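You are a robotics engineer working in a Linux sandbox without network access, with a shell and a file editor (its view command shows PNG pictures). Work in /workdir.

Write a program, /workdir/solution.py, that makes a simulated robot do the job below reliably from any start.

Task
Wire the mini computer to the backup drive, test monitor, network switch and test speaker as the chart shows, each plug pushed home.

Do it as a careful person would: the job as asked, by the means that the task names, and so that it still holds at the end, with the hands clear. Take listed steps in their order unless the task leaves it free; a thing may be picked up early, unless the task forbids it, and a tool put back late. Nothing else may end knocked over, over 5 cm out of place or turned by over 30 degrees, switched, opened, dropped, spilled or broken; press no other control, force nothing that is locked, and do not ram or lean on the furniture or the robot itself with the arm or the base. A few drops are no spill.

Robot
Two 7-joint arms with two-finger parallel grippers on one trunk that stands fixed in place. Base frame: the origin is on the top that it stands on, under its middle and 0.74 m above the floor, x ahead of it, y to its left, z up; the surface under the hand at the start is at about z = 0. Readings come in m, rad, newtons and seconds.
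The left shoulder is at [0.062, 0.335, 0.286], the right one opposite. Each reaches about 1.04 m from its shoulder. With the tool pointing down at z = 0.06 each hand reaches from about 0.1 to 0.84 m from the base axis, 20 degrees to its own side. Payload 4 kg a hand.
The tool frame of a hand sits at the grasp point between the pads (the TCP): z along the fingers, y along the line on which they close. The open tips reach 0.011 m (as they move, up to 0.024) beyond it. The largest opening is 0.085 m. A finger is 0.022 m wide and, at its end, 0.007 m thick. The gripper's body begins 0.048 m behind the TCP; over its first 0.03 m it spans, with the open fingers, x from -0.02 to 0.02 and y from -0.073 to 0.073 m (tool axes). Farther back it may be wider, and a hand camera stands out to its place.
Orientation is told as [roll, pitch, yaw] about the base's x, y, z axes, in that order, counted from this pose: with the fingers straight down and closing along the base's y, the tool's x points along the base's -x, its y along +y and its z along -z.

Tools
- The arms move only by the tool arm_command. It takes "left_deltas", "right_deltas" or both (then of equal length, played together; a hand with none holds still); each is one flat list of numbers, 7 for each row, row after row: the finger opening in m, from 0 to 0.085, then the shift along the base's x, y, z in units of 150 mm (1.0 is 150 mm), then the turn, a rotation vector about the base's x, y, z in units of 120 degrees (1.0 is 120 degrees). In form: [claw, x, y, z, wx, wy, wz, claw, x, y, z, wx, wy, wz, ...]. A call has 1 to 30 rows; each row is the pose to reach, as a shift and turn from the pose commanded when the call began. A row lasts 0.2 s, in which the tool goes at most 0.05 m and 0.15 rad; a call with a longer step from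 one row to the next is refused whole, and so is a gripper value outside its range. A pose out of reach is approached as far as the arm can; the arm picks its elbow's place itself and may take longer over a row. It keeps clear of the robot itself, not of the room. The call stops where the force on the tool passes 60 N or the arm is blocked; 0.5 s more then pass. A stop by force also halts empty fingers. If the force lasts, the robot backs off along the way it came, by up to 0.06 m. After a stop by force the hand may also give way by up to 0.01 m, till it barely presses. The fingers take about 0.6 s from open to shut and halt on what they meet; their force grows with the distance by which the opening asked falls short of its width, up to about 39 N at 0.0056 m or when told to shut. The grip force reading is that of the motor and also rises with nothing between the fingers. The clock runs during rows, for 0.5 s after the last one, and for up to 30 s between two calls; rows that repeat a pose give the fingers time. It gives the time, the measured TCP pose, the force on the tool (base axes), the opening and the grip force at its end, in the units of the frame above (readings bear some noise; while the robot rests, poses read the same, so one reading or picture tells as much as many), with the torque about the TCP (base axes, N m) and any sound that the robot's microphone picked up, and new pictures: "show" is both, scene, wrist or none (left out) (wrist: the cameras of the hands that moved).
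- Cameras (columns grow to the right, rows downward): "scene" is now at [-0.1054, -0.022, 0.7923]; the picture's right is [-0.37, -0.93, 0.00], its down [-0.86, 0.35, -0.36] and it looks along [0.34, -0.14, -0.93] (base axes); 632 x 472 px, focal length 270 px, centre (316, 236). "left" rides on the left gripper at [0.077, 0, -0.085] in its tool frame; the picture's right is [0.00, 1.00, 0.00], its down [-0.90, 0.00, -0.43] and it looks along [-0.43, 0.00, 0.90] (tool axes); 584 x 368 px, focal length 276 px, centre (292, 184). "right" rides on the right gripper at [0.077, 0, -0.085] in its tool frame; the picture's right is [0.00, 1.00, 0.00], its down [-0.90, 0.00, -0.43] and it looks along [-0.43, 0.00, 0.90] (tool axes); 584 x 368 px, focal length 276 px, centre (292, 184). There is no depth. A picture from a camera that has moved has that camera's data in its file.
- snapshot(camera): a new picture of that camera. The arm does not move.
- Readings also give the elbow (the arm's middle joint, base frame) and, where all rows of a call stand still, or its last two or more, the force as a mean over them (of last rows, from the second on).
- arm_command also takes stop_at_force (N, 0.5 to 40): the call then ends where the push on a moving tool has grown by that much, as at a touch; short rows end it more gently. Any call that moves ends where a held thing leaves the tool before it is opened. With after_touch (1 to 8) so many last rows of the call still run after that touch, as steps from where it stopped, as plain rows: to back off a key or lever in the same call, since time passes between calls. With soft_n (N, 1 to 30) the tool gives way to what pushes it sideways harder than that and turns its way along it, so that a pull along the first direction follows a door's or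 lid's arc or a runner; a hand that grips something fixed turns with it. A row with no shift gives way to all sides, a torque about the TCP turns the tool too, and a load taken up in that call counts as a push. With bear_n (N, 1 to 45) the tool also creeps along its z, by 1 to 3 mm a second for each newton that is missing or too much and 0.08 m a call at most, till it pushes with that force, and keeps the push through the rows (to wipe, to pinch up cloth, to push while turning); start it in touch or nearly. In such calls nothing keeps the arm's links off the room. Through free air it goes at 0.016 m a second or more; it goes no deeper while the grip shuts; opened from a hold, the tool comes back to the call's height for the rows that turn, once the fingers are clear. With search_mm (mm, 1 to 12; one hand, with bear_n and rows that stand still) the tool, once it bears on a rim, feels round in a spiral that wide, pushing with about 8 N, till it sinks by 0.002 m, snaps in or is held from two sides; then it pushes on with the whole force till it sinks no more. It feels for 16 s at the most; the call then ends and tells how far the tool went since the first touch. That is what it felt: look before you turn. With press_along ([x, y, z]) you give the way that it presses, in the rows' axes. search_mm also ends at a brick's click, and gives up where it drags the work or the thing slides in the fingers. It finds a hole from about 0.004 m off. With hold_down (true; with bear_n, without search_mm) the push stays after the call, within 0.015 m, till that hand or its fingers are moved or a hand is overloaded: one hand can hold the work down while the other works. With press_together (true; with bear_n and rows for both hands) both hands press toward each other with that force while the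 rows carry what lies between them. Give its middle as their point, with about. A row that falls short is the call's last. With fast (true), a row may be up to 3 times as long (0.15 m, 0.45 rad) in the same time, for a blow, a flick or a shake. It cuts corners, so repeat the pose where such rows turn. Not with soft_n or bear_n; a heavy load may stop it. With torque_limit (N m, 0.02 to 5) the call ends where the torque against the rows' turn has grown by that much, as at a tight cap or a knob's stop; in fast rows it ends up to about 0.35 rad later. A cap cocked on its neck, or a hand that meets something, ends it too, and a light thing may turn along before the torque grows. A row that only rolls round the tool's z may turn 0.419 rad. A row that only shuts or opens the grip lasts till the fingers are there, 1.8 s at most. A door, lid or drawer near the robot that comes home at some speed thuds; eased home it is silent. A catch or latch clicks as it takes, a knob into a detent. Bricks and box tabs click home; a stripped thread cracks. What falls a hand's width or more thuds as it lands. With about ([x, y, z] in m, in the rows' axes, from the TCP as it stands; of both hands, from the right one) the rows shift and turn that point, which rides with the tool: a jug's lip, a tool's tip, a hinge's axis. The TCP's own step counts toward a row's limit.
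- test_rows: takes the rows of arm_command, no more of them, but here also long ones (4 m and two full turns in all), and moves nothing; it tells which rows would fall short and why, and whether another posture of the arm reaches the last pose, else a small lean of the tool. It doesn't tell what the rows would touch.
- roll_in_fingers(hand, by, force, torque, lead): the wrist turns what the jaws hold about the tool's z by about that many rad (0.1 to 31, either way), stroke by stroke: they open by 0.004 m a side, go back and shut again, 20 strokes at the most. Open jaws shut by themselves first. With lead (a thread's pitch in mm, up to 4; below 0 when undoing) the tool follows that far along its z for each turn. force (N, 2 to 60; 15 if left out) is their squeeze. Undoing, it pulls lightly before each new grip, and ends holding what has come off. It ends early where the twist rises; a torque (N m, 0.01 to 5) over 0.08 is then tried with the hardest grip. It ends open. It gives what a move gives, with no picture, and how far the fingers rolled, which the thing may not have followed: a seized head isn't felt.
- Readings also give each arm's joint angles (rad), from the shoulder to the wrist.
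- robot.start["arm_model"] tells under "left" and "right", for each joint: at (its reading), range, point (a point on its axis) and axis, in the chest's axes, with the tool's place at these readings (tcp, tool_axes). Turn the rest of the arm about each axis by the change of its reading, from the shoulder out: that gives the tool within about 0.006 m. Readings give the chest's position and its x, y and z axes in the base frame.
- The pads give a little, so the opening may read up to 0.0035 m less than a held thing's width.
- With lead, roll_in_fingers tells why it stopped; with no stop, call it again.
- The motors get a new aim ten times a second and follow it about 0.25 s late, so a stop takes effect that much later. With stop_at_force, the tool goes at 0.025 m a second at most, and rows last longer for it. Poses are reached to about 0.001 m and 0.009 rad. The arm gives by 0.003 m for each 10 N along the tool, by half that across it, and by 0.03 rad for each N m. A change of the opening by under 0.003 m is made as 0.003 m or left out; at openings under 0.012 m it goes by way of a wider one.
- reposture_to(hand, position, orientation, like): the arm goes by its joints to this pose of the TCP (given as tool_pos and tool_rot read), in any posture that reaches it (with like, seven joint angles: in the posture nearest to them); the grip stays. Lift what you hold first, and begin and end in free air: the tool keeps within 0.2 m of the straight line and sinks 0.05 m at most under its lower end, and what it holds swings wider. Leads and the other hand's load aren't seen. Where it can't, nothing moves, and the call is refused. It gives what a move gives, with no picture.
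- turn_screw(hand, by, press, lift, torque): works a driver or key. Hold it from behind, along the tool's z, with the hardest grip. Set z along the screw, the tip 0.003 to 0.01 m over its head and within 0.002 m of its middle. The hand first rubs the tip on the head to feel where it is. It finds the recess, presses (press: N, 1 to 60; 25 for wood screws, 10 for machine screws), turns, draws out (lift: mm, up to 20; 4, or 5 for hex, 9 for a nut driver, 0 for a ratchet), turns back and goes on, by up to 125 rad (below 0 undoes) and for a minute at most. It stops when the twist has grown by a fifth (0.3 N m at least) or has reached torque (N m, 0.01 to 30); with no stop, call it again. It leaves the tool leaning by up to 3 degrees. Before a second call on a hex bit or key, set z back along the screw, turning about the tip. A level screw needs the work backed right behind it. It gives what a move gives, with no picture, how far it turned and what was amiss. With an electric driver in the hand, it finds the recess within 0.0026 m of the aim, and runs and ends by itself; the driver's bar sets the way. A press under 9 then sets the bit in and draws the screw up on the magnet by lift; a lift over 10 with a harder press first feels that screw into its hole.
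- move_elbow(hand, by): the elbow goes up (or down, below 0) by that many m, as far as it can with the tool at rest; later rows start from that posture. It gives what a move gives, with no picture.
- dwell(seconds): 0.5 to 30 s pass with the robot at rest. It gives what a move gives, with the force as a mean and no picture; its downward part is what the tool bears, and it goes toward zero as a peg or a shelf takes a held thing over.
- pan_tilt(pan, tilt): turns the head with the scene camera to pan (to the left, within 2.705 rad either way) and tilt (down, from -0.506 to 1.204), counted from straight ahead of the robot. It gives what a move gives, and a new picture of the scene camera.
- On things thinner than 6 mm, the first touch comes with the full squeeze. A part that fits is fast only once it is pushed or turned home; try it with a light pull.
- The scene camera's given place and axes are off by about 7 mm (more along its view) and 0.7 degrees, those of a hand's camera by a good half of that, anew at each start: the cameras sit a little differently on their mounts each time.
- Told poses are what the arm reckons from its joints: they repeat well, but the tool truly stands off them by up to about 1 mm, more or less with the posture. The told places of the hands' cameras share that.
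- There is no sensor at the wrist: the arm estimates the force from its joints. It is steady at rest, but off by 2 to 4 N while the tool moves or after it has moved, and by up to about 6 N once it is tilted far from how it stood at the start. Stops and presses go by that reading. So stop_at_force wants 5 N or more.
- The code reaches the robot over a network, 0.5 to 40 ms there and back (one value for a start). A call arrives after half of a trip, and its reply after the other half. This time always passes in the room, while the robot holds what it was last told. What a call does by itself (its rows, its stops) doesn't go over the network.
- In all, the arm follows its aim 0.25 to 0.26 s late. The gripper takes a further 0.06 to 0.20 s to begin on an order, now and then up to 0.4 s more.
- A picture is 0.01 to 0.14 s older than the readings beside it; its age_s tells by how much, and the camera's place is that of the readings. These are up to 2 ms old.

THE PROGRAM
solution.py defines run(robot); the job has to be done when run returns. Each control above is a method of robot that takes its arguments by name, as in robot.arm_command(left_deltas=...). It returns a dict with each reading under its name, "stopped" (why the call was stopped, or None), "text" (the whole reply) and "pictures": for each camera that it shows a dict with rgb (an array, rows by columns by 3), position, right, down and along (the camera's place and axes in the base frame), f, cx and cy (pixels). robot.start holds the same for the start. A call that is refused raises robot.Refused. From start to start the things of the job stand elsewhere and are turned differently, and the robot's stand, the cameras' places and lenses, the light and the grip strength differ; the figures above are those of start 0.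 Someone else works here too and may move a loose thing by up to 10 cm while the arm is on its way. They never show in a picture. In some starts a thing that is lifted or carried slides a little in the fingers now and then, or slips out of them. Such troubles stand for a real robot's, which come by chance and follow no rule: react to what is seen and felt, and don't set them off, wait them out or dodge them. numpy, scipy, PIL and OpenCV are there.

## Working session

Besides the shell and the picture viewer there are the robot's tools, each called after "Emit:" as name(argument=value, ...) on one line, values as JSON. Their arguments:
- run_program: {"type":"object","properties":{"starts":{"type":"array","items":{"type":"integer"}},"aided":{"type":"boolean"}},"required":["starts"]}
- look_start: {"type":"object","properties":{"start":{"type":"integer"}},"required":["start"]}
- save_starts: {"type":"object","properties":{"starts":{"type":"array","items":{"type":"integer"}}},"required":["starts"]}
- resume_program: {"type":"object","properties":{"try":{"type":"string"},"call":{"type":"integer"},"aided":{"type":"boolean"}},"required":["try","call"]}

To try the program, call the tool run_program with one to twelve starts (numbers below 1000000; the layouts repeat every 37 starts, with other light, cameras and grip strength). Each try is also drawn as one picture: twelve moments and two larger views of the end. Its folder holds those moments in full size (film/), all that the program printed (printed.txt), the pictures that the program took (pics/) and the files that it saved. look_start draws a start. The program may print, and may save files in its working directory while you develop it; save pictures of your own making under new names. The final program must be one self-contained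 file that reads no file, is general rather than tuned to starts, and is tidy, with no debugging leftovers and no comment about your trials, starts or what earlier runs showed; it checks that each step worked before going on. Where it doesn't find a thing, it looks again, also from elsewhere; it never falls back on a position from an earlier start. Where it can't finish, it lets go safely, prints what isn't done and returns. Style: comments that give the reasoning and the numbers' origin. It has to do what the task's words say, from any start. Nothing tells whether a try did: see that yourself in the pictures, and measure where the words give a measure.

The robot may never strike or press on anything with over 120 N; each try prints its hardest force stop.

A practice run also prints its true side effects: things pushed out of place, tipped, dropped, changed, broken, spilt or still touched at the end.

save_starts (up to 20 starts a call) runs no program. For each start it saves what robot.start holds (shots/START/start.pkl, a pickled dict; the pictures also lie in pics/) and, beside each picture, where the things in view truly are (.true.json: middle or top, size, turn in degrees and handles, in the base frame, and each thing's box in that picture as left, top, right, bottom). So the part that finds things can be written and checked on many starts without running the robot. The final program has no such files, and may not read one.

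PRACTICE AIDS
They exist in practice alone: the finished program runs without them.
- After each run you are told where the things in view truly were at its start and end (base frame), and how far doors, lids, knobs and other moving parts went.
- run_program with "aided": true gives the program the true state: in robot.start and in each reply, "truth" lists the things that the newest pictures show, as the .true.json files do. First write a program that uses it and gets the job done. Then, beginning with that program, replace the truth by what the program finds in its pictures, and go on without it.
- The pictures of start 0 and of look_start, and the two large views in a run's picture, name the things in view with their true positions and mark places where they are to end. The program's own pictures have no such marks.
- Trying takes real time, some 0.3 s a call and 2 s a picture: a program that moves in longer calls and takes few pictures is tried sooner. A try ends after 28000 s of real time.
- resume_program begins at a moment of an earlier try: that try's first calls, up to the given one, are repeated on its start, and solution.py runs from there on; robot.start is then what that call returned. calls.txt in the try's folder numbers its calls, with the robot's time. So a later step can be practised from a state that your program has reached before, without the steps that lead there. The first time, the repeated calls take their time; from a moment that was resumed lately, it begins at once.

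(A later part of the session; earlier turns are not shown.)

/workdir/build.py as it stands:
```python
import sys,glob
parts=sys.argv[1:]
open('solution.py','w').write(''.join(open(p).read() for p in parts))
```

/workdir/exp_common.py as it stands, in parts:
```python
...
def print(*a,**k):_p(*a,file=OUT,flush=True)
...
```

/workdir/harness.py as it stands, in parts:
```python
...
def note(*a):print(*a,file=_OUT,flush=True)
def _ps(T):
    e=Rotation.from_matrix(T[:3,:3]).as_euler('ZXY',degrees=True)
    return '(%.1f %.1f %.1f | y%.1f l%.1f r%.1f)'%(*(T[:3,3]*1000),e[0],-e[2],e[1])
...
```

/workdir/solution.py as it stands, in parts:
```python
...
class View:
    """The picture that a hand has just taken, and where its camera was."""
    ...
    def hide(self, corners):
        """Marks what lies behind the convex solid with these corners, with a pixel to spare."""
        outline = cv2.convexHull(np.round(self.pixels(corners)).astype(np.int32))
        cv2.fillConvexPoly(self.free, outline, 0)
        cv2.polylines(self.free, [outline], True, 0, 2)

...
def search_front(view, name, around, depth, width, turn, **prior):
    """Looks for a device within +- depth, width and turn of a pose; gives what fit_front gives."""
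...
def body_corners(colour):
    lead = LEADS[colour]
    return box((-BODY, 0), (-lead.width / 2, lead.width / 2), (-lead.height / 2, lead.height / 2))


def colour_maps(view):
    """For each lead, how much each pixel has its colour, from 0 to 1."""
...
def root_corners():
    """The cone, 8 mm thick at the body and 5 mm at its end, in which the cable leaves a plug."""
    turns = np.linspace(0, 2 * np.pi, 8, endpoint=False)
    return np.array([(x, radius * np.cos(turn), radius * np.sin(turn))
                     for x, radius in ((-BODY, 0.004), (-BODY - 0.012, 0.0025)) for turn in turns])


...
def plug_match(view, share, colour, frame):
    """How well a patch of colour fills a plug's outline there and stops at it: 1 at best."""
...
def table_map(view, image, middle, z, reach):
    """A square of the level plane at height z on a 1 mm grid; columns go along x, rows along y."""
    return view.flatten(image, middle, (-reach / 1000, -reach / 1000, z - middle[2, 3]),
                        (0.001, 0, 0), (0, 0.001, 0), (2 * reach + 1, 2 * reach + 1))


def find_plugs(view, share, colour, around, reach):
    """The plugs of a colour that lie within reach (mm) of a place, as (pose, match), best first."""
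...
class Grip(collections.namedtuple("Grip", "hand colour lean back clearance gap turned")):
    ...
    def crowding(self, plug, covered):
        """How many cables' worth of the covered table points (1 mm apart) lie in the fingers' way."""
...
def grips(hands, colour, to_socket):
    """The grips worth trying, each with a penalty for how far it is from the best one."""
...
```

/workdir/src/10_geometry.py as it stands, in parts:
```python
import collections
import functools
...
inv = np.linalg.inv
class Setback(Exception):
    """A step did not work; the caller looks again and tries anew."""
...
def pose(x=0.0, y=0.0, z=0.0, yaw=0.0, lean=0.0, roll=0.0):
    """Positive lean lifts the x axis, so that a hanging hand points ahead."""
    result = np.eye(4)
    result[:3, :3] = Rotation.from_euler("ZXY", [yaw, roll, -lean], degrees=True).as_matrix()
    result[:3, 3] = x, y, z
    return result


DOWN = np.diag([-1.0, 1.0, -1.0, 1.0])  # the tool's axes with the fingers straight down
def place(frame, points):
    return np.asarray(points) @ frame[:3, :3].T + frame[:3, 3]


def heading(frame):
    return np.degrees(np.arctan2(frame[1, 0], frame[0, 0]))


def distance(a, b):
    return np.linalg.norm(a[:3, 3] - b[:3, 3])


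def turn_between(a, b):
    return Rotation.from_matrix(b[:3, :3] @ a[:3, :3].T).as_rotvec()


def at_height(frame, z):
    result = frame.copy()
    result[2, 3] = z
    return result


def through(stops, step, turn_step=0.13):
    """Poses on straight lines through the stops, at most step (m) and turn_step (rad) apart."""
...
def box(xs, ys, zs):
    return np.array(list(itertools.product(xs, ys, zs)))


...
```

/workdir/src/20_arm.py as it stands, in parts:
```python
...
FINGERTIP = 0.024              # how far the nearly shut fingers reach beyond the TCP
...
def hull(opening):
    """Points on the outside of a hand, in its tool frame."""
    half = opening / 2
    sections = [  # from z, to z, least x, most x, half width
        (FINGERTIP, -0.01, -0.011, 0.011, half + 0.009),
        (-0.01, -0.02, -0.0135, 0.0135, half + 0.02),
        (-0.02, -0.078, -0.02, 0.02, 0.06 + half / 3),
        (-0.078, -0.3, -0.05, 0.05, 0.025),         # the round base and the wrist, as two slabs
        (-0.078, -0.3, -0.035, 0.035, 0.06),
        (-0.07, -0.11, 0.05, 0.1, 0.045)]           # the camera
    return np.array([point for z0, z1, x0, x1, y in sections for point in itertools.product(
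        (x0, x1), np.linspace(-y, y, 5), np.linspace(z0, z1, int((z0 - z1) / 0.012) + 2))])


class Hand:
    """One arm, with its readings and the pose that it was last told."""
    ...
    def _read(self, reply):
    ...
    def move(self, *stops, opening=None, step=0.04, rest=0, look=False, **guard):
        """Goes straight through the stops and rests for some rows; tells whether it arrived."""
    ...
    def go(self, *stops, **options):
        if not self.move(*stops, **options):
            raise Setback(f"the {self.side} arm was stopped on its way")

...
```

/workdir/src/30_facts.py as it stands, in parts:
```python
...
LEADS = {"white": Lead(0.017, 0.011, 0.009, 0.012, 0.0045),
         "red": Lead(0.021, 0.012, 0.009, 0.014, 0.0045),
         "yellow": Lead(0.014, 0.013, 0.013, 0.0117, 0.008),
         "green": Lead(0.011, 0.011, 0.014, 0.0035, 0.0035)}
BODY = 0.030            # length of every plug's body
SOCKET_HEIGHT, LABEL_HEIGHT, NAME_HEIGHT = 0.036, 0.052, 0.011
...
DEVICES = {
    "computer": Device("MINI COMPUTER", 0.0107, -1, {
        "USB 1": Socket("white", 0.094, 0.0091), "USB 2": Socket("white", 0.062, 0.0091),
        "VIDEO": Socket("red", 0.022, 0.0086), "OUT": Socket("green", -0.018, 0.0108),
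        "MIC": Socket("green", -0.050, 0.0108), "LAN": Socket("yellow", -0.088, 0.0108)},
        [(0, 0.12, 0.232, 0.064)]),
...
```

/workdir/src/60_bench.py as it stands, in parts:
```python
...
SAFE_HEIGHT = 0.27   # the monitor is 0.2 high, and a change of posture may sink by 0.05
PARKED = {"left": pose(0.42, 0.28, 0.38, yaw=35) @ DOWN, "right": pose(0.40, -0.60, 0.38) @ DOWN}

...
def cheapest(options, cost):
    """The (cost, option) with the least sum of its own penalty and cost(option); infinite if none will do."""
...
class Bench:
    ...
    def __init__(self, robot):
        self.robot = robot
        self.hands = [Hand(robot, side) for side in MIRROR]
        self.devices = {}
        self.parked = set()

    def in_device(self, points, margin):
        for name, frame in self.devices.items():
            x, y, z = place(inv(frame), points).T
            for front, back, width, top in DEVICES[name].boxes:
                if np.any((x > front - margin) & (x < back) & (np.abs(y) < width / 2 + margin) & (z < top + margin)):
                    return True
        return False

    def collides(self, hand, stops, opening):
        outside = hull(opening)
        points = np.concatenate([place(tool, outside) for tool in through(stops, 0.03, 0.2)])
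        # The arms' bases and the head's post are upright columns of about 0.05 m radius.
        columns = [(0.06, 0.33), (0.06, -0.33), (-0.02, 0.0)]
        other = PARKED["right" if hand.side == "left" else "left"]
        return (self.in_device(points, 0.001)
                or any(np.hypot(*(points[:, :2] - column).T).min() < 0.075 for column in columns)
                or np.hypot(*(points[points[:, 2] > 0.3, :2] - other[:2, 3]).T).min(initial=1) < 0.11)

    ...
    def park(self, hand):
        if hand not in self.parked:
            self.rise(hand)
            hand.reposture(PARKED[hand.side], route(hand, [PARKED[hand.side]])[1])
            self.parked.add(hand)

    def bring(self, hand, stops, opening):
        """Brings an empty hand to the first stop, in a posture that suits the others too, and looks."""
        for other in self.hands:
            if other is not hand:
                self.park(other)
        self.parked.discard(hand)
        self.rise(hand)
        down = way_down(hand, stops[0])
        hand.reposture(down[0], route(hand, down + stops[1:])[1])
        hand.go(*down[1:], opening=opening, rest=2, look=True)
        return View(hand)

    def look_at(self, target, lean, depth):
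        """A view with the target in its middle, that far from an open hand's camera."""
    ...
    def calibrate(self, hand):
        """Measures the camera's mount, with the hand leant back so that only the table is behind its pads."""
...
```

View /workdir/v/a.png

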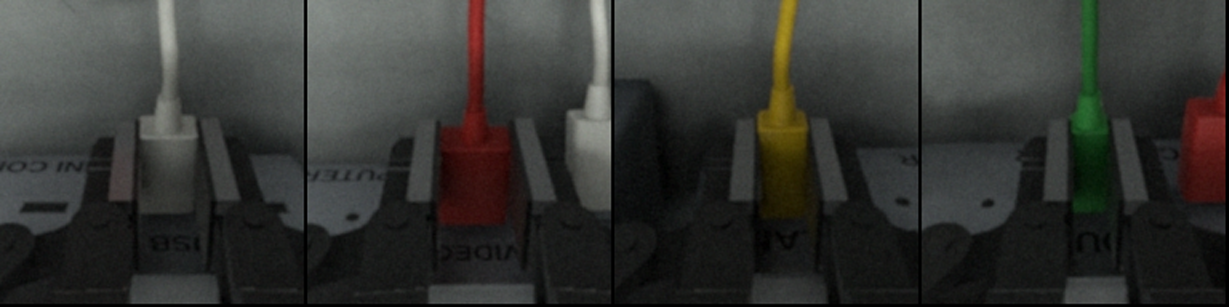

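```bash
cd /workdir; python3 - <<'E'
p='src/20_arm.py';s=open(p).read()
s=s.replace("""        (-0.078, -0.3, -0.05, 0.05, 0.025),         # the round base and the wrist, as two slabs
        (-0.078, -0.3, -0.035, 0.035, 0.06),
""","""        (-0.081, -0.3, -0.056, 0.056, 0.056),       # the base and the wrist, as felt against an edge
""")
open(p,'w').write(s)

p='src/60_bench.py';s=open(p).read()
s=s.replace('''        self.devices = {}
        self.parked = set()

    def in_device(self, points, margin):
        for name, frame in self.devices.items():
            x, y, z = place(inv(frame), points).T
            for front, back, width, top in DEVICES[name].boxes:
                if np.any((x > front - margin) & (x < back) & (np.abs(y) < width / 2 + margin) & (z < top + margin)):
                    return True
        return False
''','''        self.devices = {}       # their poses by name
        self.seated = []        # the ends whose plugs are in their sockets
        self.parked = set()

    def socket(self, end):
        return self.devices[end.device] @ pose(0, DEVICES[end.device].sockets[end.label].left, SOCKET_HEIGHT)

    def solids(self):
        """What stands in a hand's way, as a frame on the table with front, back, width and top."""
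        for name, frame in self.devices.items():
            for solid in DEVICES[name].boxes:
                yield frame, *solid
        for end in self.seated:
            if end.device in self.devices:
                yield at_height(self.socket(end), 0), -BODY - 0.012, 0, LEADS[end.colour].width, SOCKET_HEIGHT + 0.007

    def in_solid(self, points, margin):
        for frame, front, back, width, top in self.solids():
            x, y, z = place(inv(frame), points).T
            if np.any((x > front - margin) & (x < back) & (np.abs(y) < width / 2 + margin) & (z < top + margin)):
                return True
        return False
''').replace("self.in_device(","self.in_solid(")
s=s.replace('''        hand.go(*down[1:], opening=opening, rest=2, look=True)
''','''        hand.go(down[1], opening=opening)
        hand.go(down[2], rest=2, look=True, stop_at_force=TOUCH)
''')
s=s.replace('''PARKED =''','''TOUCH = 14           # N: low moves stop at this, well above the 6 N by which the reading may err
PARKED =''')
open(p,'w').write(s)

p='src/30_facts.py';s=open(p).read()
s=s.rstrip('\n')+'''


class End(collections.namedtuple("End", "device label")):
    """A socket that is to take one end of a lead."""

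    @property
    def colour(self):
        return DEVICES[self.device].sockets[self.label].lead


'''
open(p,'w').write(s)
E
cat > src/80_find.py <<'E'
# ------------------------------------------------------------ finding things
FOUND_FRONT = 0.45      # a front matches by 0.6 or more, other print by 0.3 at most
FOUND_PLUG = 0.55       # a plug in full sight matches by 0.65 or more, a bend of cable by 0.4
TABLE, TABLE_REACH = pose(0.25, -0.08), 600     # the square (mm) of table that is mapped


class Lookout(Bench):
    """Keeps track of the devices, the loose plugs and the cables."""

    def __init__(self, robot):
        super().__init__(robot)
        self.ends = []
        self.loose = {colour: [] for colour in LEADS}
        self.cover = np.zeros((2 * TABLE_REACH + 1,) * 2, np.float32)   # where leads lie

    def hide_seated(self, view):
        for end in self.seated:
            if end.device in self.devices:
                view.hide(place(self.socket(end), np.r_[body_corners(end.colour), root_corners()]))

    def without_leads(self, view):
        """The view with seated plugs and coloured cables left out, to match a front in."""
        shares = colour_maps(view)
        coloured = np.maximum.reduce([shares["red"], shares["yellow"], shares["green"]]) > 0.4
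        view = copy.copy(view)
        view.free = view.free * ~ndimage.binary_dilation(coloured, iterations=2)
        self.hide_seated(view)
        return view

    def hide_devices(self, view):
        """Leaves the devices and their plugs out of a view, to find loose plugs in."""
        for name, frame in self.devices.items():
            for front, back, width, top in DEVICES[name].boxes:
                view.hide(place(frame, box((front - 0.002, back + 0.1), (-width / 2 - 0.004, width / 2 + 0.004),
                                           (0, top + 0.003))))
        self.hide_seated(view)

    def find_devices(self):
        """Looks along the row until all fronts are found; later rounds look from elsewhere."""
        rounds = [(0.37, 20, 0.26, (0.22, 0.0, -0.2, -0.42)), (0.33, 10, 0.3, (-0.5, -0.3, -0.1, 0.1, 0.3)),
                  (0.42, 25, 0.3, (0.35, 0.15, -0.05, -0.25, -0.45))]
        for x, lean, depth, ys in rounds:
            matches = dict.fromkeys(self.devices, np.inf)
            for y in ys:
                if len(self.devices) == len(DEVICES) and min(matches.values()) > 0.6:
                    return
                view = self.without_leads(self.look_at(pose(x, y, 0.03), lean, depth))
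                for name in DEVICES:
                    if matches.get(name, 0) < 0.6:
                        frame, match, share = search_front(view, name, pose(x, y), 0.08, 0.2, 18)
                        if match > FOUND_FRONT and share > 0.5 and match * share > matches.get(name, 0):
                            self.devices[name], matches[name] = frame, match * share
        if len(self.devices) < len(DEVICES):
            raise Setback("not found: " + ", ".join(name for name in DEVICES if name not in self.devices))

    def survey(self, name):
        """Measures a device's pose from close by; looks for it anew if it is gone from there."""
        for lean in (20, 10, 25):
            self.find_devices()
            view = self.look_at(self.devices[name] @ pose(-0.01, 0, 0.03), lean, 0.22)
            frame, match, share = search_front(self.without_leads(view), name, self.devices[name], 0.015, 0.02, 9)
            if match > FOUND_FRONT and share > 0.25:
                self.devices[name] = frame
                return view
            del self.devices[name]
        raise Setback(f"the {name}'s front cannot be made out")

    def gap(self, view, end):
        """How far a plug stands out of its socket, or infinity if there is none in it."""
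        share = colour_maps(view)[end.colour]
        gaps = np.arange(-0.002, LEADS[end.colour].tip + 0.002, 0.00025)
        matches = [plug_match(view, share, end.colour, self.socket(end) @ pose(-gap)) for gap in gaps]
        return gaps[np.argmax(matches)] if max(matches) > 0.3 else np.inf

    def on_table(self, frame):
        """Whether a place lies before the row of devices, rather than on the next table."""
        ys = [device[1, 3] for device in self.devices.values()]
        return min(ys) - 0.18 < frame[1, 3] < max(ys) + 0.2

    def missing(self, colour):
        return 2 - sum(end.colour == colour for end in self.seated)

    def scan(self, target, lean=-15, least=FOUND_PLUG):
        """Looks down on a place and notes the loose plugs and the cables round it."""
        view = self.look_at(at_height(target, 0), lean, 0.27)
        self.hide_devices(view)
        shares = colour_maps(view)
        sight = table_map(view, view.free, TABLE, 0.004, TABLE_REACH) > 0.9
        covered = table_map(view, np.max(list(shares.values()), axis=0), TABLE, 0.004, TABLE_REACH)
        self.cover[sight] = covered[sight]
        for colour, share in shares.items():
            found = [frame for frame, match in find_plugs(view, share, colour, target, 170)
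                     if match > least and self.on_table(frame)]
            unseen = [frame for frame in self.loose[colour]
                      if all(distance(frame, new) > 0.025 for new in found) and distance(frame, target) > 0.1]
            self.loose[colour] = (found + unseen)[:self.missing(colour)]

    def covered(self):
        rows, columns = np.nonzero(self.cover > 0.5)
        return np.c_[columns - TABLE_REACH, rows - TABLE_REACH, 0 * rows] / 1000 + TABLE[:3, 3]

    def sweep(self, colours):
        """Looks all over the table, from several sides, until the loose plugs of these colours are known."""
        ys = [device[1, 3] for device in self.devices.values()]
        rounds = [(0.29, -15, FOUND_PLUG), (0.33, 10, FOUND_PLUG), (0.18, -25, FOUND_PLUG), (0.28, -5, 0.42)]
        for number, (x, lean, least) in enumerate(rounds):
            for y in np.linspace(min(ys) + 0.03, max(ys) - 0.03, 4 + number % 2)[::1 if number % 2 == 0 else -1]:
                if all(len(self.loose[colour]) == self.missing(colour) for colour in colours):
                    return
                self.scan(pose(x, y), lean, least)
        if any(len(self.loose[colour]) < self.missing(colour) for colour in colours):
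            raise Setback("a plug is nowhere to be seen")

    def plug_for(self, end):
        """Of a lead's loose plugs, the left one goes to the left socket."""
        ends = sorted((other for other in self.ends if other.colour == end.colour and other not in self.seated),
                      key=lambda other: self.socket(other)[1, 3])
        return sorted(self.loose[end.colour], key=lambda frame: frame[1, 3])[ends.index(end)]

    def locate(self, end):
        """The plug for an end, freshly seen from straight above."""
        for _ in range(3):
            self.sweep([end.colour])
            expected = self.plug_for(end)
            self.scan(pose(*(expected @ pose(-BODY / 2))[:2, 3]))
            self.sweep([end.colour])
            if distance(self.plug_for(end), expected) < 0.04:
                break
        return self.plug_for(end)


E
cat > src/82_plan.py <<'E'
# ------------------------------------------------------------------ planning
class Planner(Lookout):
    """Chooses the next plug, and the hand, the grip and the way for it."""

    def __init__(self, robot):
        super().__init__(robot)
        self.failed = []        # grips that came to nothing

    def next_end(self, waiting):
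        """The first end whose cable will not hang over a plug of another lead that is still loose."""
        def buries(end):
            inverse = inv(self.socket(end))
            spots = [place(inverse @ frame, [-BODY / 2, 0, 0]) for colour, frames in self.loose.items()
                     for frame in frames if colour != end.colour]
            return sum(max(0.0, 1 + x / 0.14) for x, y, _ in spots if abs(y) < 0.028)

        return min(waiting, key=buries)

    def way_cost(self, grip, start, target, detour):
        way = grip.way(start, target, detour)
        noses = [tool @ inv(grip.tool) @ pose(LEADS[grip.colour].tip) for tool in through(way[2:-1], 0.01)]
        if self.in_solid(np.array(noses)[:, :3, 3], 0.008):
            return np.inf
        return self.cost(grip.hand, way, grip.opening)

    def best_way(self, colour, plug, targets, covered):
        """The cost of the best way from a plug's place to a target, and (grip, plug, target, detour)."""
        covered = covered[np.hypot(*(covered[:, :2] - plug[:2, 3]).T) < 0.06]
        options = [(penalty + 4 * grip.crowding(plug, covered) + extra + 10 * detour, (grip, plug, target, detour))
                   for penalty, grip in grips(self.hands, colour, targets[0][1][2, 3] > 0.02)
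                   for extra, target in targets for detour in (0, 0.04)]
        known = {}

        def cost(option):
            # Clearance and gap hardly change what the arm can reach.
            grip, _, target, detour = option
            key = grip._replace(clearance=0.001, gap=0.007), id(target), detour
            if key not in known:
                known[key] = self.way_cost(key[0], plug, target, detour)
            return known[key]

        return cheapest(options, cost)

    def plan(self, end, plug):
        """Straight into the socket where an arm can do that; else first to a better place on the table."""
        colour, socket, covered = end.colour, self.socket(end), self.covered()
        # The audio plug is round, so the hand may lean sideways about it.
        rolls = (0, -15, 15) if colour == "green" else (0,)
        sockets = [((roll / 15) ** 2, socket @ pose(roll=roll)) for roll in rolls]
        least, best = self.best_way(colour, plug, sockets, covered)
        if least < 3:
            return best
        x, y, _ = place(inv(plug), covered).T
        covered = covered[(np.abs(x + 0.03) > 0.04) | (np.abs(y) > LEADS[colour].width / 2 + 0.004)]
        for spot in self.spots(end, plug, covered)[:60]:
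            onward, _ = self.best_way(colour, spot, sockets, covered)
            if onward < min(least, 2.2):
                there, way = self.best_way(colour, plug, [(0, spot)], self.covered())
                if way is not None and there + onward < least + 2:
                    return way
        if best is None:
            raise Setback("no arm can take the plug to its socket")
        return best

    def spots(self, end, plug, covered):
        """Free places to lay a plug down, nearest first, that do not stretch its lead."""
        colour, socket = end.colour, self.socket(end)
        other = next(other for other in self.ends if other.colour == colour and other != end)
        length = max(distance(self.socket(other), plug), distance(self.socket(other), socket)) + 0.02
        spots = []
        for x, y, yaw in itertools.product(np.arange(0.20, 0.38, 0.025), np.arange(-0.2, 0.21, 0.03), (0, -35, 35)):
            spot = pose(x, socket[1, 3] + y, LEADS[colour].height / 2, yaw=yaw)
            along, aside, _ = place(inv(spot), covered).T
            crowded = np.sum((np.abs(along + 0.015) < 0.03) & (np.abs(aside) < 0.03))
            if (self.on_table(spot) and distance(spot, self.socket(other)) < length
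                    and not self.in_solid(place(spot, [[0.025, 0, 0]]), 0.015)):
                spots.append((distance(spot, plug) + distance(spot, socket) + abs(yaw) / 1000 + crowded / 2000, spot))
        return [spot for _, spot in sorted(spots, key=lambda item: item[0])]


E
cat > src/84_work.py <<'E'
# ------------------------------------------------------------------ the work
FIRM_PUSH = 50          # N: a plug takes 45 at most, and a call is stopped at 60
# Aims at a socket, left and up: its mouth forgives 1.3 mm sideways, 1.2 mm too low and 3 mm too high.
AIMS = [(0, 0.0007), (0.0018, 0.0007), (-0.0018, 0.0007), (0, 0.0035), (0, -0.002)]


class Wiring(Planner):
    """Takes the plugs to their sockets."""

    def __init__(self, robot):
        super().__init__(robot)
        self.backed = {}        # the poses in which devices stood against the rail

    def back_up(self, name):
        """Slides a device back against the rail behind it, which then takes the push of its plugs."""
        self.survey(name)
        if name in self.backed and distance(self.backed[name], self.devices[name]) < 0.002:
            return
        middle = pose(*self.devices[name][:2, 3], 0.02)     # below the sockets, above the loose leads
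        options = []
        for hand, lean, roll in itertools.product(self.hands, (15, 22, 29), (0, -15, 15, -30, 30)):
            tool = pose(lean=lean, roll=roll) @ DOWN @ pose(0.011, 0, -FINGERTIP)
            stops = [middle @ pose(x, 0, z) @ tool for x, z in ((-0.02, 0.08), (-0.02, 0), (-0.007, 0), (0.05, 0))]
            options.append((((lean - 15) / 30) ** 2 + (roll / 20) ** 2, (hand, stops[:3], 0, stops[3:])))
        _, best = cheapest(options, lambda option: self.cost(*option))
        if best is None:
            return      # a plug can still go in while it pushes the device along
        hand, stops, _, far = best
        self.bring(hand, stops + far, 0)
        hand.go(*stops[1:], stop_at_force=TOUCH)
        hand.move(*far, step=0.004, stop_at_force=40)    # the computer slides at about 30 N
        self.devices[name] = pose(*place(hand.at, [-0.011, 0, FINGERTIP])[:2])
        hand.move(pose(-0.02) @ hand.at)
        self.survey(name)
        self.backed[name] = self.devices[name]

    def pick(self, grip, plug, target, detour):
        """Takes a plug from the table; gives its pose in the tool frame."""
        hand, colour = grip.hand, grip.colour
        view = self.bring(hand, grip.way(plug, target, detour), grip.opening)
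        self.hide_devices(view)
        found = find_plugs(view, colour_maps(view)[colour], colour, plug @ pose(-BODY / 2), 20)
        if not found or found[0][1] < 0.42 or np.linalg.norm(turn_between(plug, found[0][0])) > 0.3:
            raise Setback("the plug is no longer where it was")
        plug = found[0][0]
        hand.go(pose(z=0.03) @ plug @ grip.tool, plug @ grip.tool, step=0.01, rest=1, stop_at_force=TOUCH)
        hand.move(opening=0, rest=4, look=True)
        if abs(hand.opening - LEADS[colour].width) > 0.0015:
            raise Setback("the fingers did not shut on the plug alone")
        # Shutting, the pads bring the plug into line; lengthwise and in height it stays put.
        in_line = hand.at @ inv(grip.tool)
        in_line = in_line @ pose((inv(in_line) @ plug)[0, 3])
        return inv(hand.at) @ pose(*in_line[:2, 3], plug[2, 3], yaw=heading(in_line))

    def carry(self, grip, held, target, detour):
        """Takes a held plug to just before its socket, or down on to the table."""
        hand = grip.hand
        way = grip.way(hand.at @ held, target, detour)
        hand.go(*way[2:-1], step=0.02, rest=2, look=True, stop_at_force=TOUCH)
        if target[2, 3] < 0.02:
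            hand.move(pose(z=0.0005) @ target @ inv(held), step=0.01, stop_at_force=8)

    def press(self, hand, held, socket, tip, aim):
        """Pushes a plug straight in till it snaps home or sticks; gives how deep its tip got."""
        goal = np.array([-tip - 0.002, *aim])
        hand.go(socket @ pose(*goal) @ inv(held), rest=1)
        unloaded, snapped = hand.force, False
        while True:
            # The arm gives by 0.6 mm a newton, so each step adds little more than 3 N.
            goal[0] += 0.002
            moved = hand.move(socket @ pose(*goal) @ inv(held))
            depth = tip + (inv(socket) @ hand.at @ held)[0, 3]
            force = (hand.force - unloaded) @ socket[:3, :3]
            snapped = snapped or "snap" in hand.reply["text"]
            if snapped or not moved or -force[0] > (FIRM_PUSH if depth > 0.002 else 18) or depth > tip + 0.005:
                return depth, snapped
            # Under load the hand sinks and drifts, which would tilt the plug and jam it:
            # half of the side force is given way to, at 2.3 N a millimetre.
            goal[1:] += 0.5 * force[1:] / 2300

    def insert(self, hand, end, held):
        """Puts the plug that the hand holds before a socket into it."""
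        lead, name = LEADS[end.colour], end.device
        view = self.without_leads(View(hand))
        view.hide(place(hand.at @ held, box((-BODY - 0.06, lead.tip), (-lead.width / 2, lead.width / 2),
                                            (-lead.height / 2, lead.height / 2))))
        frame, match, _ = search_front(view, name, self.devices[name], 0.004, 0.004, 0,
                                       left=DEVICES[name].sockets[end.label].left, trust=0.03)
        if match < 0.4:
            raise Setback("the socket is no longer where it was")
        self.devices[name] = frame
        socket = self.socket(end)
        for aim in AIMS:
            depth, snapped = self.press(hand, held, socket, lead.tip, aim)
            if snapped:
                return
            hand.move(hand.at)
            hand.move(socket @ pose(-0.03 + depth) @ inv(socket) @ hand.at, step=0.004)
            if depth > 0.002:
                break
        raise Setback("the plug did not go home")

    def connect(self, end):
        """One try at an end: its plug goes home, or else to a better place on the table."""
        self.back_up(end.device)
        grip, plug, target, detour = self.plan(end, self.locate(end))
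        hand, colour = grip.hand, grip.colour
        held = None
        try:
            held = self.pick(grip, plug, target, detour)
            self.carry(grip, held, target, detour)
            self.loose[colour] = [frame for frame in self.loose[colour] if frame is not plug]
            if target[2, 3] < 0.02:
                self.loose[colour].append(target)
            else:
                self.insert(hand, end, held @ inv(target) @ self.socket(end))
                self.seated.append(end)
        except Setback:
            self.failed.append(grip)
            if held is not None and hand.opening > 0.005:
                self.carry(grip, held, plug, detour)
            raise
        finally:
            hand.move(hand.at, opening=LEADS[colour].width + 0.008, rest=3)
            hand.move(pose(z=0.05) @ hand.told)


E
rm src/80_job.py; sed -i 's/^import collections/import collections\nimport copy/' src/10_geometry.py
cat > probes.py <<'E'
# ======================================================= dev probes (not in the final program)
def _tag(cls,name,fn):
    f=getattr(cls,name)
    def g(self,*a,**k):
        n=len(_LOG);r=f(self,*a,**k);fn(self,r,n,*a,**k);return r
    setattr(cls,name,g)
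def _cal(self,r,n,hand):
    for e in _LOG[n:]:
        if e[3]['pictures']:e[3]['tag']='cal'
def _truth(colour,T):
    "true plug nearest to T, in T's frame"
    P=[pose(*t['centre'],yaw=t['yaw']+90)@pose(.015-LEADS[colour].tip/2) for t in _LOG[-1][3].get('truth',[]) if t['name']==colour+' plug' and 'yaw' in t]
    return 'true '+_ps(inv(T)@min(P,key=lambda p:distance(p,T))) if P else ''
def _tdev(name,T):
    return ['true '+_ps(inv(T)@pose(*t['centre'][:2],yaw=t['yaw']+90)@pose(-.06)) for t in _LOG[-1][3].get('truth',[]) if name in t['name'] and 'yaw' in t]
def _s(T):return '(%.0f %.0f y%.0f)'%(*(T[:2,3]*1000),heading(T))
def _press(s,r,n,hand,held,so,tip,aim):
    out=[];F0=None
    for e in _LOG[n:]:
        h=Hand.__new__(Hand);h.side=hand.side;h._read(e[3])
        if F0 is None:F0=h.force;continue
        p=(inv(so)@h.at@held)[:3,3]*1000;F=(h.force-F0)@so[:3,:3]
        out.append('%.1f:%.0f'%(p[0],-F[0]))
    note('PRESS',np.array(aim)*1000,'SNAP' if r[1] else 'NO','peak',max(int(o.split(':')[1]) for o in out),p.round(1),F.round(0),' '.join(out))
_tag(Bench,'calibrate',_cal)
_tag(Lookout,'scan',lambda s,r,n,*a,**k:(_LOG[-1][3].update(tag='scan',devices=dict(s.devices),seated=[tuple(e) for e in s.seated]),note('SCAN',{c[0]:[_s(f) for f in v] for c,v in s.loose.items()})))
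_tag(Lookout,'survey',lambda s,r,n,name:(_LOG[-1][3].update(tag='survey',device=name,frame=s.devices[name],seated=[tuple(e) for e in s.seated]),note('SURVEY',name,_ps(s.devices[name]),*_tdev(name,s.devices[name]))))
_tag(Lookout,'gap',lambda s,r,n,view,end:note('GAP',tuple(end),'%.2f'%(r*1000),_truth(end.colour,s.socket(end))))
_tag(Planner,'plan',lambda s,r,n,end,plug:note('PLAN',tuple(end),r[0].hand.side,tuple(r[0])[2:],_s(r[1]),'->',_ps(r[2]),r[3]))
_tag(Wiring,'pick',lambda s,r,n,grip,*a:(_LOG[-1][3].update(tag='grip',held=r,colour=grip.colour),note('HELD',_ps(grip.tool@r),_truth(grip.colour,grip.hand.at@r))))
def _carry(s,r,n,grip,held,target,detour):
    for e in _LOG[n:]:
        if e[3]['pictures']:e[3].update(tag='carried',held=held,colour=grip.colour)
    if target[2,3]>.02:note('CARRIED',_truth(grip.colour,grip.hand.at@held))
_tag(Wiring,'carry',_carry)
_tag(Wiring,'press',_press)
E
cat > exp_c.py <<'E'
def run(robot):
    w=Wiring(robot)
    for h in w.hands[::-1]:w.calibrate(h)
    w.find_devices();note('DEV',{n:_s(f) for n,f in w.devices.items()})
    w.look_at(pose(*(w.devices['computer'][:2,3]+[.25,-.02]),.17),35,.36);_LOG[-1][3].update(tag='chart')
    w.ends=[End(*e) for e in (('computer','USB 2'),('drive','USB'),('computer','VIDEO'),('monitor','VIDEO'),('computer','LAN'),('switch','3'),('computer','OUT'),('speaker','IN'))]
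    w.sweep(LEADS);tries=collections.Counter()
    while True:
        waiting=[e for e in w.ends if e not in w.seated and tries[e]<4]
        if not waiting:break
        e=w.next_end(waiting);tries[e]+=1
        try:w.connect(e)
        except Setback as s:note('SETBACK',tuple(e),s)
    for n in DEVICES:
        v=w.survey(n)
        for e in w.ends:
            if e.device==n:w.gap(v,e)
    for h in w.hands:w.park(h)
    print('seated',len(w.seated),'tries',sum(tries.values()))
E
sed -i 's/^def run(robot):\n    w=/&/' exp_c.py; python3 build.py src/[1-8]*.py exp_c.py probes.py harness.py; python3 -c "import solution"; python3 -m pyflakes solution.py 2>/dev/null | head
```

```text
(no output)
```

Emit:
run_program(starts=[1,3,11,14,17,19], aided=true)

```text
start 1: the program ran to its end; ended at 769 s after 376 calls; force stops 0; side effects: none; picture: runs/012_start1/film.png
truly, at the start (base frame, m): white usb lead middle [0.239, 0.162, 0.003]; white plug middle [0.299, 0.092, 0.006], turned -99.0 degrees; white plug middle [0.318, 0.21, 0.006], turned -99.0 degrees; red video lead middle [0.206, 0.121, 0.003]; red plug middle [0.338, -0.016, 0.006], turned -81.0 degrees; red plug middle [0.287, 0.293, 0.006], turned -81.0 degrees; yellow network lead middle [0.272, -0.205, 0.003]; yellow plug middle [0.357, -0.147, 0.007], turned -99.0 degrees; yellow plug middle [0.336, -0.285, 0.007], turned -99.0 degrees; green audio lead middle [0.173, -0.185, 0.003]; green plug middle [0.241, 0.005, 0.006], turned -76.0 degrees; green plug middle [0.322, -0.321, 0.006], turned -76.0 degrees; test speaker middle [0.444, -0.377, 0.075], turned -98.0 degrees; network switch middle [0.458, -0.213, 0.031], turned -90.0 degrees; backup drive middle [0.439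, 0.177, 0.055], turned -94.0 degrees; test monitor middle [0.458, 0.334, 0.101], turned -90.0 degrees
truly, at the end (base frame, m): white usb lead middle [0.317, 0.122, 0.032]; white plug middle [0.388, 0.059, 0.036], turned -91.0 degrees; white plug middle [0.386, 0.182, 0.036], turned -93.0 degrees; red video lead middle [0.282, 0.175, 0.014]; red plug middle [0.388, 0.018, 0.035], turned -90.0 degrees; red plug middle [0.388, 0.335, 0.036], turned -90.0 degrees; yellow network lead middle [0.315, -0.16, 0.031]; yellow plug middle [0.39, -0.091, 0.036], turned -90.0 degrees; yellow plug middle [0.39, -0.229, 0.036], turned -90.0 degrees; green audio lead middle [0.286, -0.201, 0.015]; green plug middle [0.391, -0.022, 0.036], turned -90.0 degrees; green plug middle [0.391, -0.379, 0.036], turned -91.0 degrees; test monitor middle [0.459, 0.335, 0.101], turned -90.0 degrees; backup drive middle [0.457, 0.177, 0.055], turned -94.0 degrees; graphics card middle [0.436, -0.647, 0.04], turned -90.0 degrees; network card middle [0.267, -0.647, 0.04], turned -90.0 degrees
seated 8 tries 8

start 3: the program ran to its end; ended at 899 s after 406 calls; force stops 0; side effects: none; picture: runs/012_start3/film.png
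truly, at the start (base frame, m): white usb lead middle [0.237, 0.156, 0.003]; white plug middle [0.265, 0.067, 0.006], turned -122.0 degrees; white plug middle [0.329, 0.169, 0.006], turned -122.0 degrees; red video lead middle [0.218, 0.199, 0.003]; red plug middle [0.329, 0.057, 0.006], turned -88.0 degrees; red plug middle [0.318, 0.369, 0.006], turned -88.0 degrees; yellow network lead middle [0.206, -0.167, 0.003]; yellow plug middle [0.25, -0.075, 0.007], turned -68.0 degrees; yellow plug middle [0.302, -0.204, 0.007], turned -68.0 degrees; green audio lead middle [0.181, -0.197, 0.003]; green plug middle [0.24, -0.004, 0.006], turned -73.0 degrees; green plug middle [0.337, -0.325, 0.006], turned -73.0 degrees; backup drive middle [0.444, 0.177, 0.055], turned -93.0 degrees; test speaker middle [0.457, -0.364, 0.075], turned -92.0 degrees; test monitor middle [0.458, 0.334, 0.101], turned -90.0 degrees; network switch middle [0.429, -0.223, 0.031], turned -90.0 degrees
truly, at the end (base frame, m): white usb lead middle [0.279, 0.143, 0.015]; white plug middle [0.277, 0.04, 0.006], turned -144.0 degrees; white plug middle [0.387, 0.179, 0.036], turned -94.0 degrees; red video lead middle [0.282, 0.166, 0.019]; red plug middle [0.388, 0.018, 0.036], turned -90.0 degrees; red plug middle [0.388, 0.334, 0.036], turned -90.0 degrees; yellow network lead middle [0.317, -0.166, 0.032]; yellow plug middle [0.39, -0.092, 0.036], turned -89.0 degrees; yellow plug middle [0.39, -0.24, 0.036], turned -91.0 degrees; green audio lead middle [0.251, -0.182, 0.009]; green plug middle [0.391, -0.022, 0.036], turned -90.0 degrees; green plug middle [0.337, -0.325, 0.006], turned -75.0 degrees; test monitor middle [0.459, 0.334, 0.101], turned -90.0 degrees; backup drive middle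 [0.458, 0.177, 0.055], turned -91.0 degrees; graphics card middle [0.436, -0.647, 0.04], turned -90.0 degrees; network card middle [0.267, -0.647, 0.04], turned -90.0 degrees
seated 6 tries 14

start 11: the program ran to its end; ended at 1007 s after 417 calls; force stops 0; side effects: none; picture: runs/012_start11/film.png
truly, at the start (base frame, m): white usb lead middle [0.154, -0.041, 0.003]; white plug middle [0.241, -0.076, 0.006], turned -72.0 degrees; white plug middle [0.203, 0.038, 0.006], turned -72.0 degrees; red video lead middle [0.097, -0.007, 0.003]; red plug middle [0.234, -0.14, 0.006], turned -79.0 degrees; red plug middle [0.175, 0.167, 0.006], turned -79.0 degrees; yellow network lead middle [0.168, -0.295, 0.003]; yellow plug middle [0.264, -0.257, 0.007], turned -112.0 degrees; yellow plug middle [0.213, -0.387, 0.007], turned -111.0 degrees; green audio lead middle [0.152, -0.353, 0.003]; green plug middle [0.259, -0.181, 0.006], turned -88.0 degrees; green plug middle [0.27, -0.517, 0.006], turned -88.0 degrees; test speaker middle [0.39, -0.512, 0.075], turned -95.0 degrees; backup drive middle [0.408, 0.031, 0.055], turned -90.0 degrees; wiring chart middle [0.615, -0.179, 0.133], turned -90.0 degrees; mini computer middle [0.384, -0.156, 0.032], turned -94.0 degrees
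truly, at the end (base frame, m): white usb lead middle [0.268, -0.031, 0.032]; white plug middle [0.338, -0.095, 0.036], turned -91.0 degrees; white plug middle [0.338, 0.031, 0.036], turned -90.0 degrees; red video lead middle [0.233, 0.025, 0.015]; red plug middle [0.338, -0.135, 0.036], turned -90.0 degrees; red plug middle [0.338, 0.186, 0.036], turned -90.0 degrees; yellow network lead middle [0.266, -0.315, 0.031]; yellow plug middle [0.34, -0.245, 0.036], turned -91.0 degrees; yellow plug middle [0.34, -0.387, 0.036], turned -90.0 degrees; green audio lead middle [0.228, -0.34, 0.014]; green plug middle [0.34, -0.175, 0.036], turned -90.0 degrees; green plug middle [0.341, -0.514, 0.036], turned -90.0 degrees; test speaker middle [0.409, -0.514, 0.075], turned -90.0 degrees; test monitor middle [0.409, 0.185, 0.101], turned -90.0 degrees; graphics card middle [0.386, -0.797, 0.04], turned -90.0 degrees; backup drive middle [0.409, 0.031, 0.055], turned -90.0 degrees
seated 8 tries 10

start 14: the program ran to its end; ended at 979 s after 484 calls; force stops 0; side effects: none; picture: runs/012_start14/film.png
truly, at the start (base frame, m): white usb lead middle [0.255, -0.016, 0.003]; white plug middle [0.347, -0.03, 0.006], turned -59.0 degrees; white plug middle [0.284, 0.073, 0.006], turned -58.0 degrees; red video lead middle [0.209, 0.186, 0.004]; red plug middle [0.314, 0.03, 0.006], turned -89.0 degrees; red plug middle [0.321, 0.342, 0.006], turned -90.0 degrees; yellow network lead middle [0.205, -0.129, 0.003]; yellow plug middle [0.295, -0.079, 0.007], turned -103.0 degrees; yellow plug middle [0.262, -0.215, 0.007], turned -103.0 degrees; green audio lead middle [0.176, -0.188, 0.003]; green plug middle [0.267, -0.007, 0.006], turned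 -82.0 degrees; green plug middle [0.308, -0.34, 0.006], turned -82.0 degrees; backup drive middle [0.458, 0.181, 0.055], turned -90.0 degrees; test monitor middle [0.458, 0.334, 0.101], turned -90.0 degrees; network switch middle [0.436, -0.222, 0.031], turned -92.0 degrees; test speaker middle [0.456, -0.356, 0.075], turned -89.0 degrees
truly, at the end (base frame, m): white usb lead middle [0.318, 0.118, 0.028]; white plug middle [0.388, 0.058, 0.036], turned -92.0 degrees; white plug middle [0.388, 0.181, 0.036], turned -89.0 degrees; red video lead middle [0.284, 0.171, 0.015]; red plug middle [0.388, 0.017, 0.036], turned -89.0 degrees; red plug middle [0.388, 0.334, 0.036], turned -90.0 degrees; yellow network lead middle [0.317, -0.165, 0.031]; yellow plug middle [0.39, -0.093, 0.036], turned -90.0 degrees; yellow plug middle [0.39, -0.239, 0.036], turned -91.0 degrees; green audio lead middle [0.236, -0.178, 0.009]; green plug middle [0.39, -0.023, 0.036], turned -90.0 degrees; green plug middle [0.308, -0.34, 0.006], turned -87.0 degrees; test monitor middle [0.459, 0.334, 0.101], turned -90.0 degrees; backup drive middle [0.459, 0.181, 0.055], turned -90.0 degrees; graphics card middle [0.436, -0.647, 0.04], turned -90.0 degrees; network card middle [0.267, -0.647, 0.04], turned -90.0 degrees
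seated 7 tries 13

start 17: the program ran to its end; ended at 931 s after 409 calls; force stops 0; side effects: none; picture: runs/012_start17/film.png
truly, at the start (base frame, m): white usb lead middle [0.208, 0.041, 0.003]; white plug middle [0.267, -0.031, 0.006], turned -101.0 degrees; white plug middle [0.289, 0.086, 0.006], turned -101.0 degrees; red video lead middle [0.134, 0.003, 0.003]; red plug middle [0.236, -0.158, 0.006], turned -92.0 degrees; red plug middle [0.249, 0.155, 0.006], turned -92.0 degrees; yellow network lead middle [0.257, -0.268, 0.003]; yellow plug middle [0.338, -0.206, 0.007], turned -96.0 degrees; yellow plug middle [0.324, -0.345, 0.007], turned -96.0 degrees; green audio lead middle [0.232, -0.296, 0.003]; green plug middle [0.326, -0.159, 0.006], turned -88.0 degrees; green plug middle [0.34, -0.494, 0.006], turned -88.0 degrees; backup drive middle [0.441, 0.074, 0.055], turned -93.0 degrees; test speaker middle [0.447, -0.457, 0.075], turned -96.0 degrees; network switch middle [0.447, -0.308, 0.031], turned -82.0 degrees; mini computer middle [0.458, -0.101, 0.032], turned -90.0 degrees
truly, at the end (base frame, m): white usb lead middle [0.317, 0.018, 0.032]; white plug middle [0.388, -0.04, 0.036], turned -89.0 degrees; white plug middle [0.388, 0.074, 0.036], turned -92.0 degrees; red video lead middle [0.281, 0.076, 0.015]; red plug middle [0.388, -0.08, 0.036], turned -90.0 degrees; red plug middle [0.388, 0.234, 0.036], turned -89.0 degrees; yellow network lead middle [0.315, -0.264, 0.032]; yellow plug middle [0.39, -0.19, 0.036], turned -89.0 degrees; yellow plug middle [0.385, -0.333, 0.036], turned -83.0 degrees; green audio lead middle [0.283, -0.263, 0.008]; green plug middle [0.39, -0.12, 0.036], turned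 -89.0 degrees; green plug middle [0.357, -0.486, 0.006], turned -102.0 degrees; test monitor middle [0.459, 0.234, 0.101], turned -90.0 degrees; test speaker middle [0.459, -0.46, 0.075], turned -90.0 degrees; graphics card middle [0.436, -0.747, 0.04], turned -90.0 degrees; backup drive middle [0.459, 0.074, 0.055], turned -90.0 degrees
seated 7 tries 11

start 19: the program ran to its end; ended at 1370 s after 704 calls; force stops 0; side effects: none; picture: runs/012_start19/film.png
truly, at the start (base frame, m): white usb lead middle [0.25, 0.038, 0.006]; white plug middle [0.298, -0.036, 0.006], turned -88.0 degrees; white plug middle [0.293, 0.084, 0.006], turned -89.0 degrees; red video lead middle [0.192, 0.175, 0.003]; red plug middle [0.29, 0.013, 0.006], turned -87.0 degrees; red plug middle [0.276, 0.326, 0.006], turned -88.0 degrees; yellow network lead middle [0.159, -0.091, 0.005]; yellow plug middle [0.202, -0.007, 0.007], turned -74.0 degrees; yellow plug middle [0.256, -0.118, 0.007], turned -63.0 degrees; green audio lead middle [0.161, -0.131, 0.004]; green plug middle [0.251, 0.049, 0.006], turned -84.0 degrees; green plug middle [0.292, -0.286, 0.006], turned -85.0 degrees; backup drive middle [0.457, 0.176, 0.055], turned -90.0 degrees; mini computer middle [0.458, -0.001, 0.032], turned -90.0 degrees; network switch middle [0.45, -0.215, 0.031], turned -88.0 degrees; test monitor middle [0.458, 0.334, 0.101], turned -90.0 degrees
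truly, at the end (base frame, m): white usb lead middle [0.335, 0.132, 0.018]; white plug middle [0.388, 0.06, 0.036], turned -88.0 degrees; white plug middle [0.375, 0.169, 0.006], turned -96.0 degrees; red video lead middle [0.299, 0.184, 0.016]; red plug middle [0.388, 0.02, 0.036], turned -90.0 degrees; red plug middle [0.388, 0.334, 0.036], turned -89.0 degrees; yellow network lead middle [0.315, -0.162, 0.029]; yellow plug middle [0.39, -0.09, 0.036], turned -89.0 degrees; yellow plug middle [0.389, -0.232, 0.036], turned -90.0 degrees; green audio lead middle [0.292, -0.187, 0.022]; green plug middle [0.385, -0.019, 0.035], turned -94.0 degrees; green plug middle [0.389, -0.354, 0.036], turned -88.0 degrees; test monitor middle [0.459, 0.334, 0.101], turned -90.0 degrees; backup drive middle [0.459, 0.176, 0.055], turned -90.0 degrees; graphics card middle [0.436, -0.647, 0.04], turned -90.0 degrees; network card middle [0.267, -0.647, 0.04], turned -90.0 degrees
seated 6 tries 14
```

```bash
cd /workdir
for s in 1 3 11 14 17 19; do echo "== $s"; grep -E '^(SETB|Trace|cpu|[A-Za-z]*Error)' runs/012_start$s/out.txt | cut -c1-120; grep -E '^PRESS' runs/012_start$s/out.txt | awk '{for(i=1;i<=NF;i++) if($i=="peak") printf "%s:%s ",$(i-1),$(i+1)} END{print ""}'; grep GAP runs/012_start$s/out.txt | sed -E 's/GAP \(.*\) ([-0-9.a-z]+) true \(([-0-9.]+).*/\1|\2/' | tr '\n' ' ';echo; grep CARRIED runs/012_start$s/out.txt | sed -E 's/CARRIED true \(([^|]*) \| y([-0-9.]*).*/[\1 \2]/' | tr '\n' ' '; echo; done
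```

```text
== 1
cpu 42
SNAP:29 SNAP:13 SNAP:21 SNAP:13 SNAP:11 SNAP:12 SNAP:9 SNAP:19 
0.50|-0.6 0.25|-0.5 -0.50|-0.5 -0.25|-0.0 -0.25|-0.6 -0.75|-0.4 -1.50|-0.7 -2.00|-0.3 
[0.3 0.1 0.6 -0.1] [0.7 0.2 -0.6 0.5] [-0.6 -0.3 -0.3 0.2] [-0.3 -0.1 0.3 0.1] [-0.2 -0.3 -0.0 0.2] [-0.1 -0.2 0.3 0.0] [3.5 0.4 -0.6 0.1] [-0.5 0.5 0.5 -0.0] 
== 3
SETBACK ('computer', 'USB 2') the plug is no longer where it was
SETBACK ('computer', 'USB 2') the plug is no longer where it was
SETBACK ('computer', 'USB 2') the plug is no longer where it was
SETBACK ('computer', 'USB 2') the plug is no longer where it was
SETBACK ('speaker', 'IN') the left arm was stopped on its way
SETBACK ('speaker', 'IN') the left arm was stopped on its way
SETBACK ('speaker', 'IN') the left arm was stopped on its way
SETBACK ('speaker', 'IN') the left arm was stopped on its way
cpu 47
SNAP:13 SNAP:19 SNAP:19 SNAP:13 SNAP:13 SNAP:8 
inf|-0.4 -0.50|-0.2 -0.75|-0.8 -0.75|0.0 0.75|-0.6 -1.50|-0.5 -2.00|-0.7 inf|-53.5 
[0.2 -0.6 -0.4 -0.7] [-0.6 -0.5 -0.2 0.5] [-1.1 -0.7 0.2 -0.2] [-0.2 -1.0 -0.2 -0.2] [-0.4 -1.1 0.2 0.1] [-0.6 -0.7 0.5 -0.3] 
== 11
cpu 61
SNAP:23 SNAP:12 SNAP:24 SNAP:17 SNAP:20 SNAP:14 SNAP:13 SNAP:9 
0.25|0.1 -0.25|-0.1 -0.50|-0.7 0.75|-0.9 0.00|-0.2 -1.75|-0.8 -0.75|-0.7 -2.00|-0.1 
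[1.2 0.1 -0.0 -0.4] [0.1 0.5 -0.4 0.6] [0.6 -0.2 0.3 0.5] [-0.2 0.3 -0.2 -0.1] [0.1 -0.1 0.1 -0.3] [-0.4 -0.2 -0.2 -0.0] [-0.7 0.0 -0.2 -0.2] [-0.3 0.5 0.3 0.2] 
== 14
SETBACK ('computer', 'VIDEO') the left arm was stopped on its way
SETBACK ('speaker', 'IN') the left arm was stopped on its way
SETBACK ('speaker', 'IN') the left arm was stopped on its way
SETBACK ('speaker', 'IN') the left arm was stopped on its way
SETBACK ('speaker', 'IN') the left arm was stopped on its way
cpu 45
SNAP:16 SNAP:12 SNAP:19 SNAP:16 NO:44 SNAP:12 SNAP:12 SNAP:15 
0.25|0.1 -0.25|-0.1 -0.25|-0.5 -0.25|-0.7 0.00|-0.2 -1.00|-0.1 -2.00|-0.3 inf|-82.7 
[0.2 0.0 -0.0 0.0] [0.2 -0.9 -0.2 -0.2] [-0.0 0.2 0.6 0.0] [-0.3 0.0 0.1 0.1] [-0.8 0.1 1.5 0.5] [0.1 -0.1 0.3 -0.4] [1.1 -0.4 -0.4 0.2] [0.2 -0.9 -0.5 0.0] 
== 17
cpu 79
SNAP:15 SNAP:25 SNAP:18 SNAP:19 SNAP:15 SNAP:14 SNAP:10 
0.50|-1.9 0.50|-1.7 -0.25|-1.4 0.50|-2.1 0.25|-1.9 -1.50|-1.7 -1.25|-1.3 inf|-35.7 
[-0.2 0.6 -0.5 -0.0] [-0.7 -0.2 -0.3 0.0] [0.1 0.2 0.4 -0.1] [0.1 0.3 -0.1 0.6] [-0.9 0.7 0.2 0.7] [-0.3 0.1 -0.3 -0.2] [-0.5 0.4 -0.0 -0.3] 
== 19
SETBACK ('drive', 'USB') no arm can take the plug to its socket
SETBACK ('drive', 'USB') no arm can take the plug to its socket
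SETBACK ('drive', 'USB') no arm can take the plug to its socket
SETBACK ('drive', 'USB') no arm can take the plug to its socket
SETBACK ('computer', 'OUT') the plug did not go home
SETBACK ('computer', 'OUT') the plug is no longer where it was
SETBACK ('computer', 'OUT') the plug is no longer where it was
SETBACK ('computer', 'OUT') the plug is no longer where it was
cpu 172
SNAP:26 SNAP:18 SNAP:17 SNAP:40 SNAP:10 NO:48 SNAP:11 
0.75|0.0 0.25|0.0 0.00|-0.0 5.75|-5.5 inf|-12.4 -1.00|0.1 -0.75|-0.8 -1.50|0.3 
[0.4 -1.1 0.2 0.0] [-0.1 -0.9 0.5 -0.0] [0.9 -0.8 0.4 -0.2] [0.3 -1.3 0.6 -0.2] [-0.2 -0.9 -0.1 -0.1] [-0.5 -0.9 0.6 -0.0] [-0.7 -0.7 0.3 0.2] 
```

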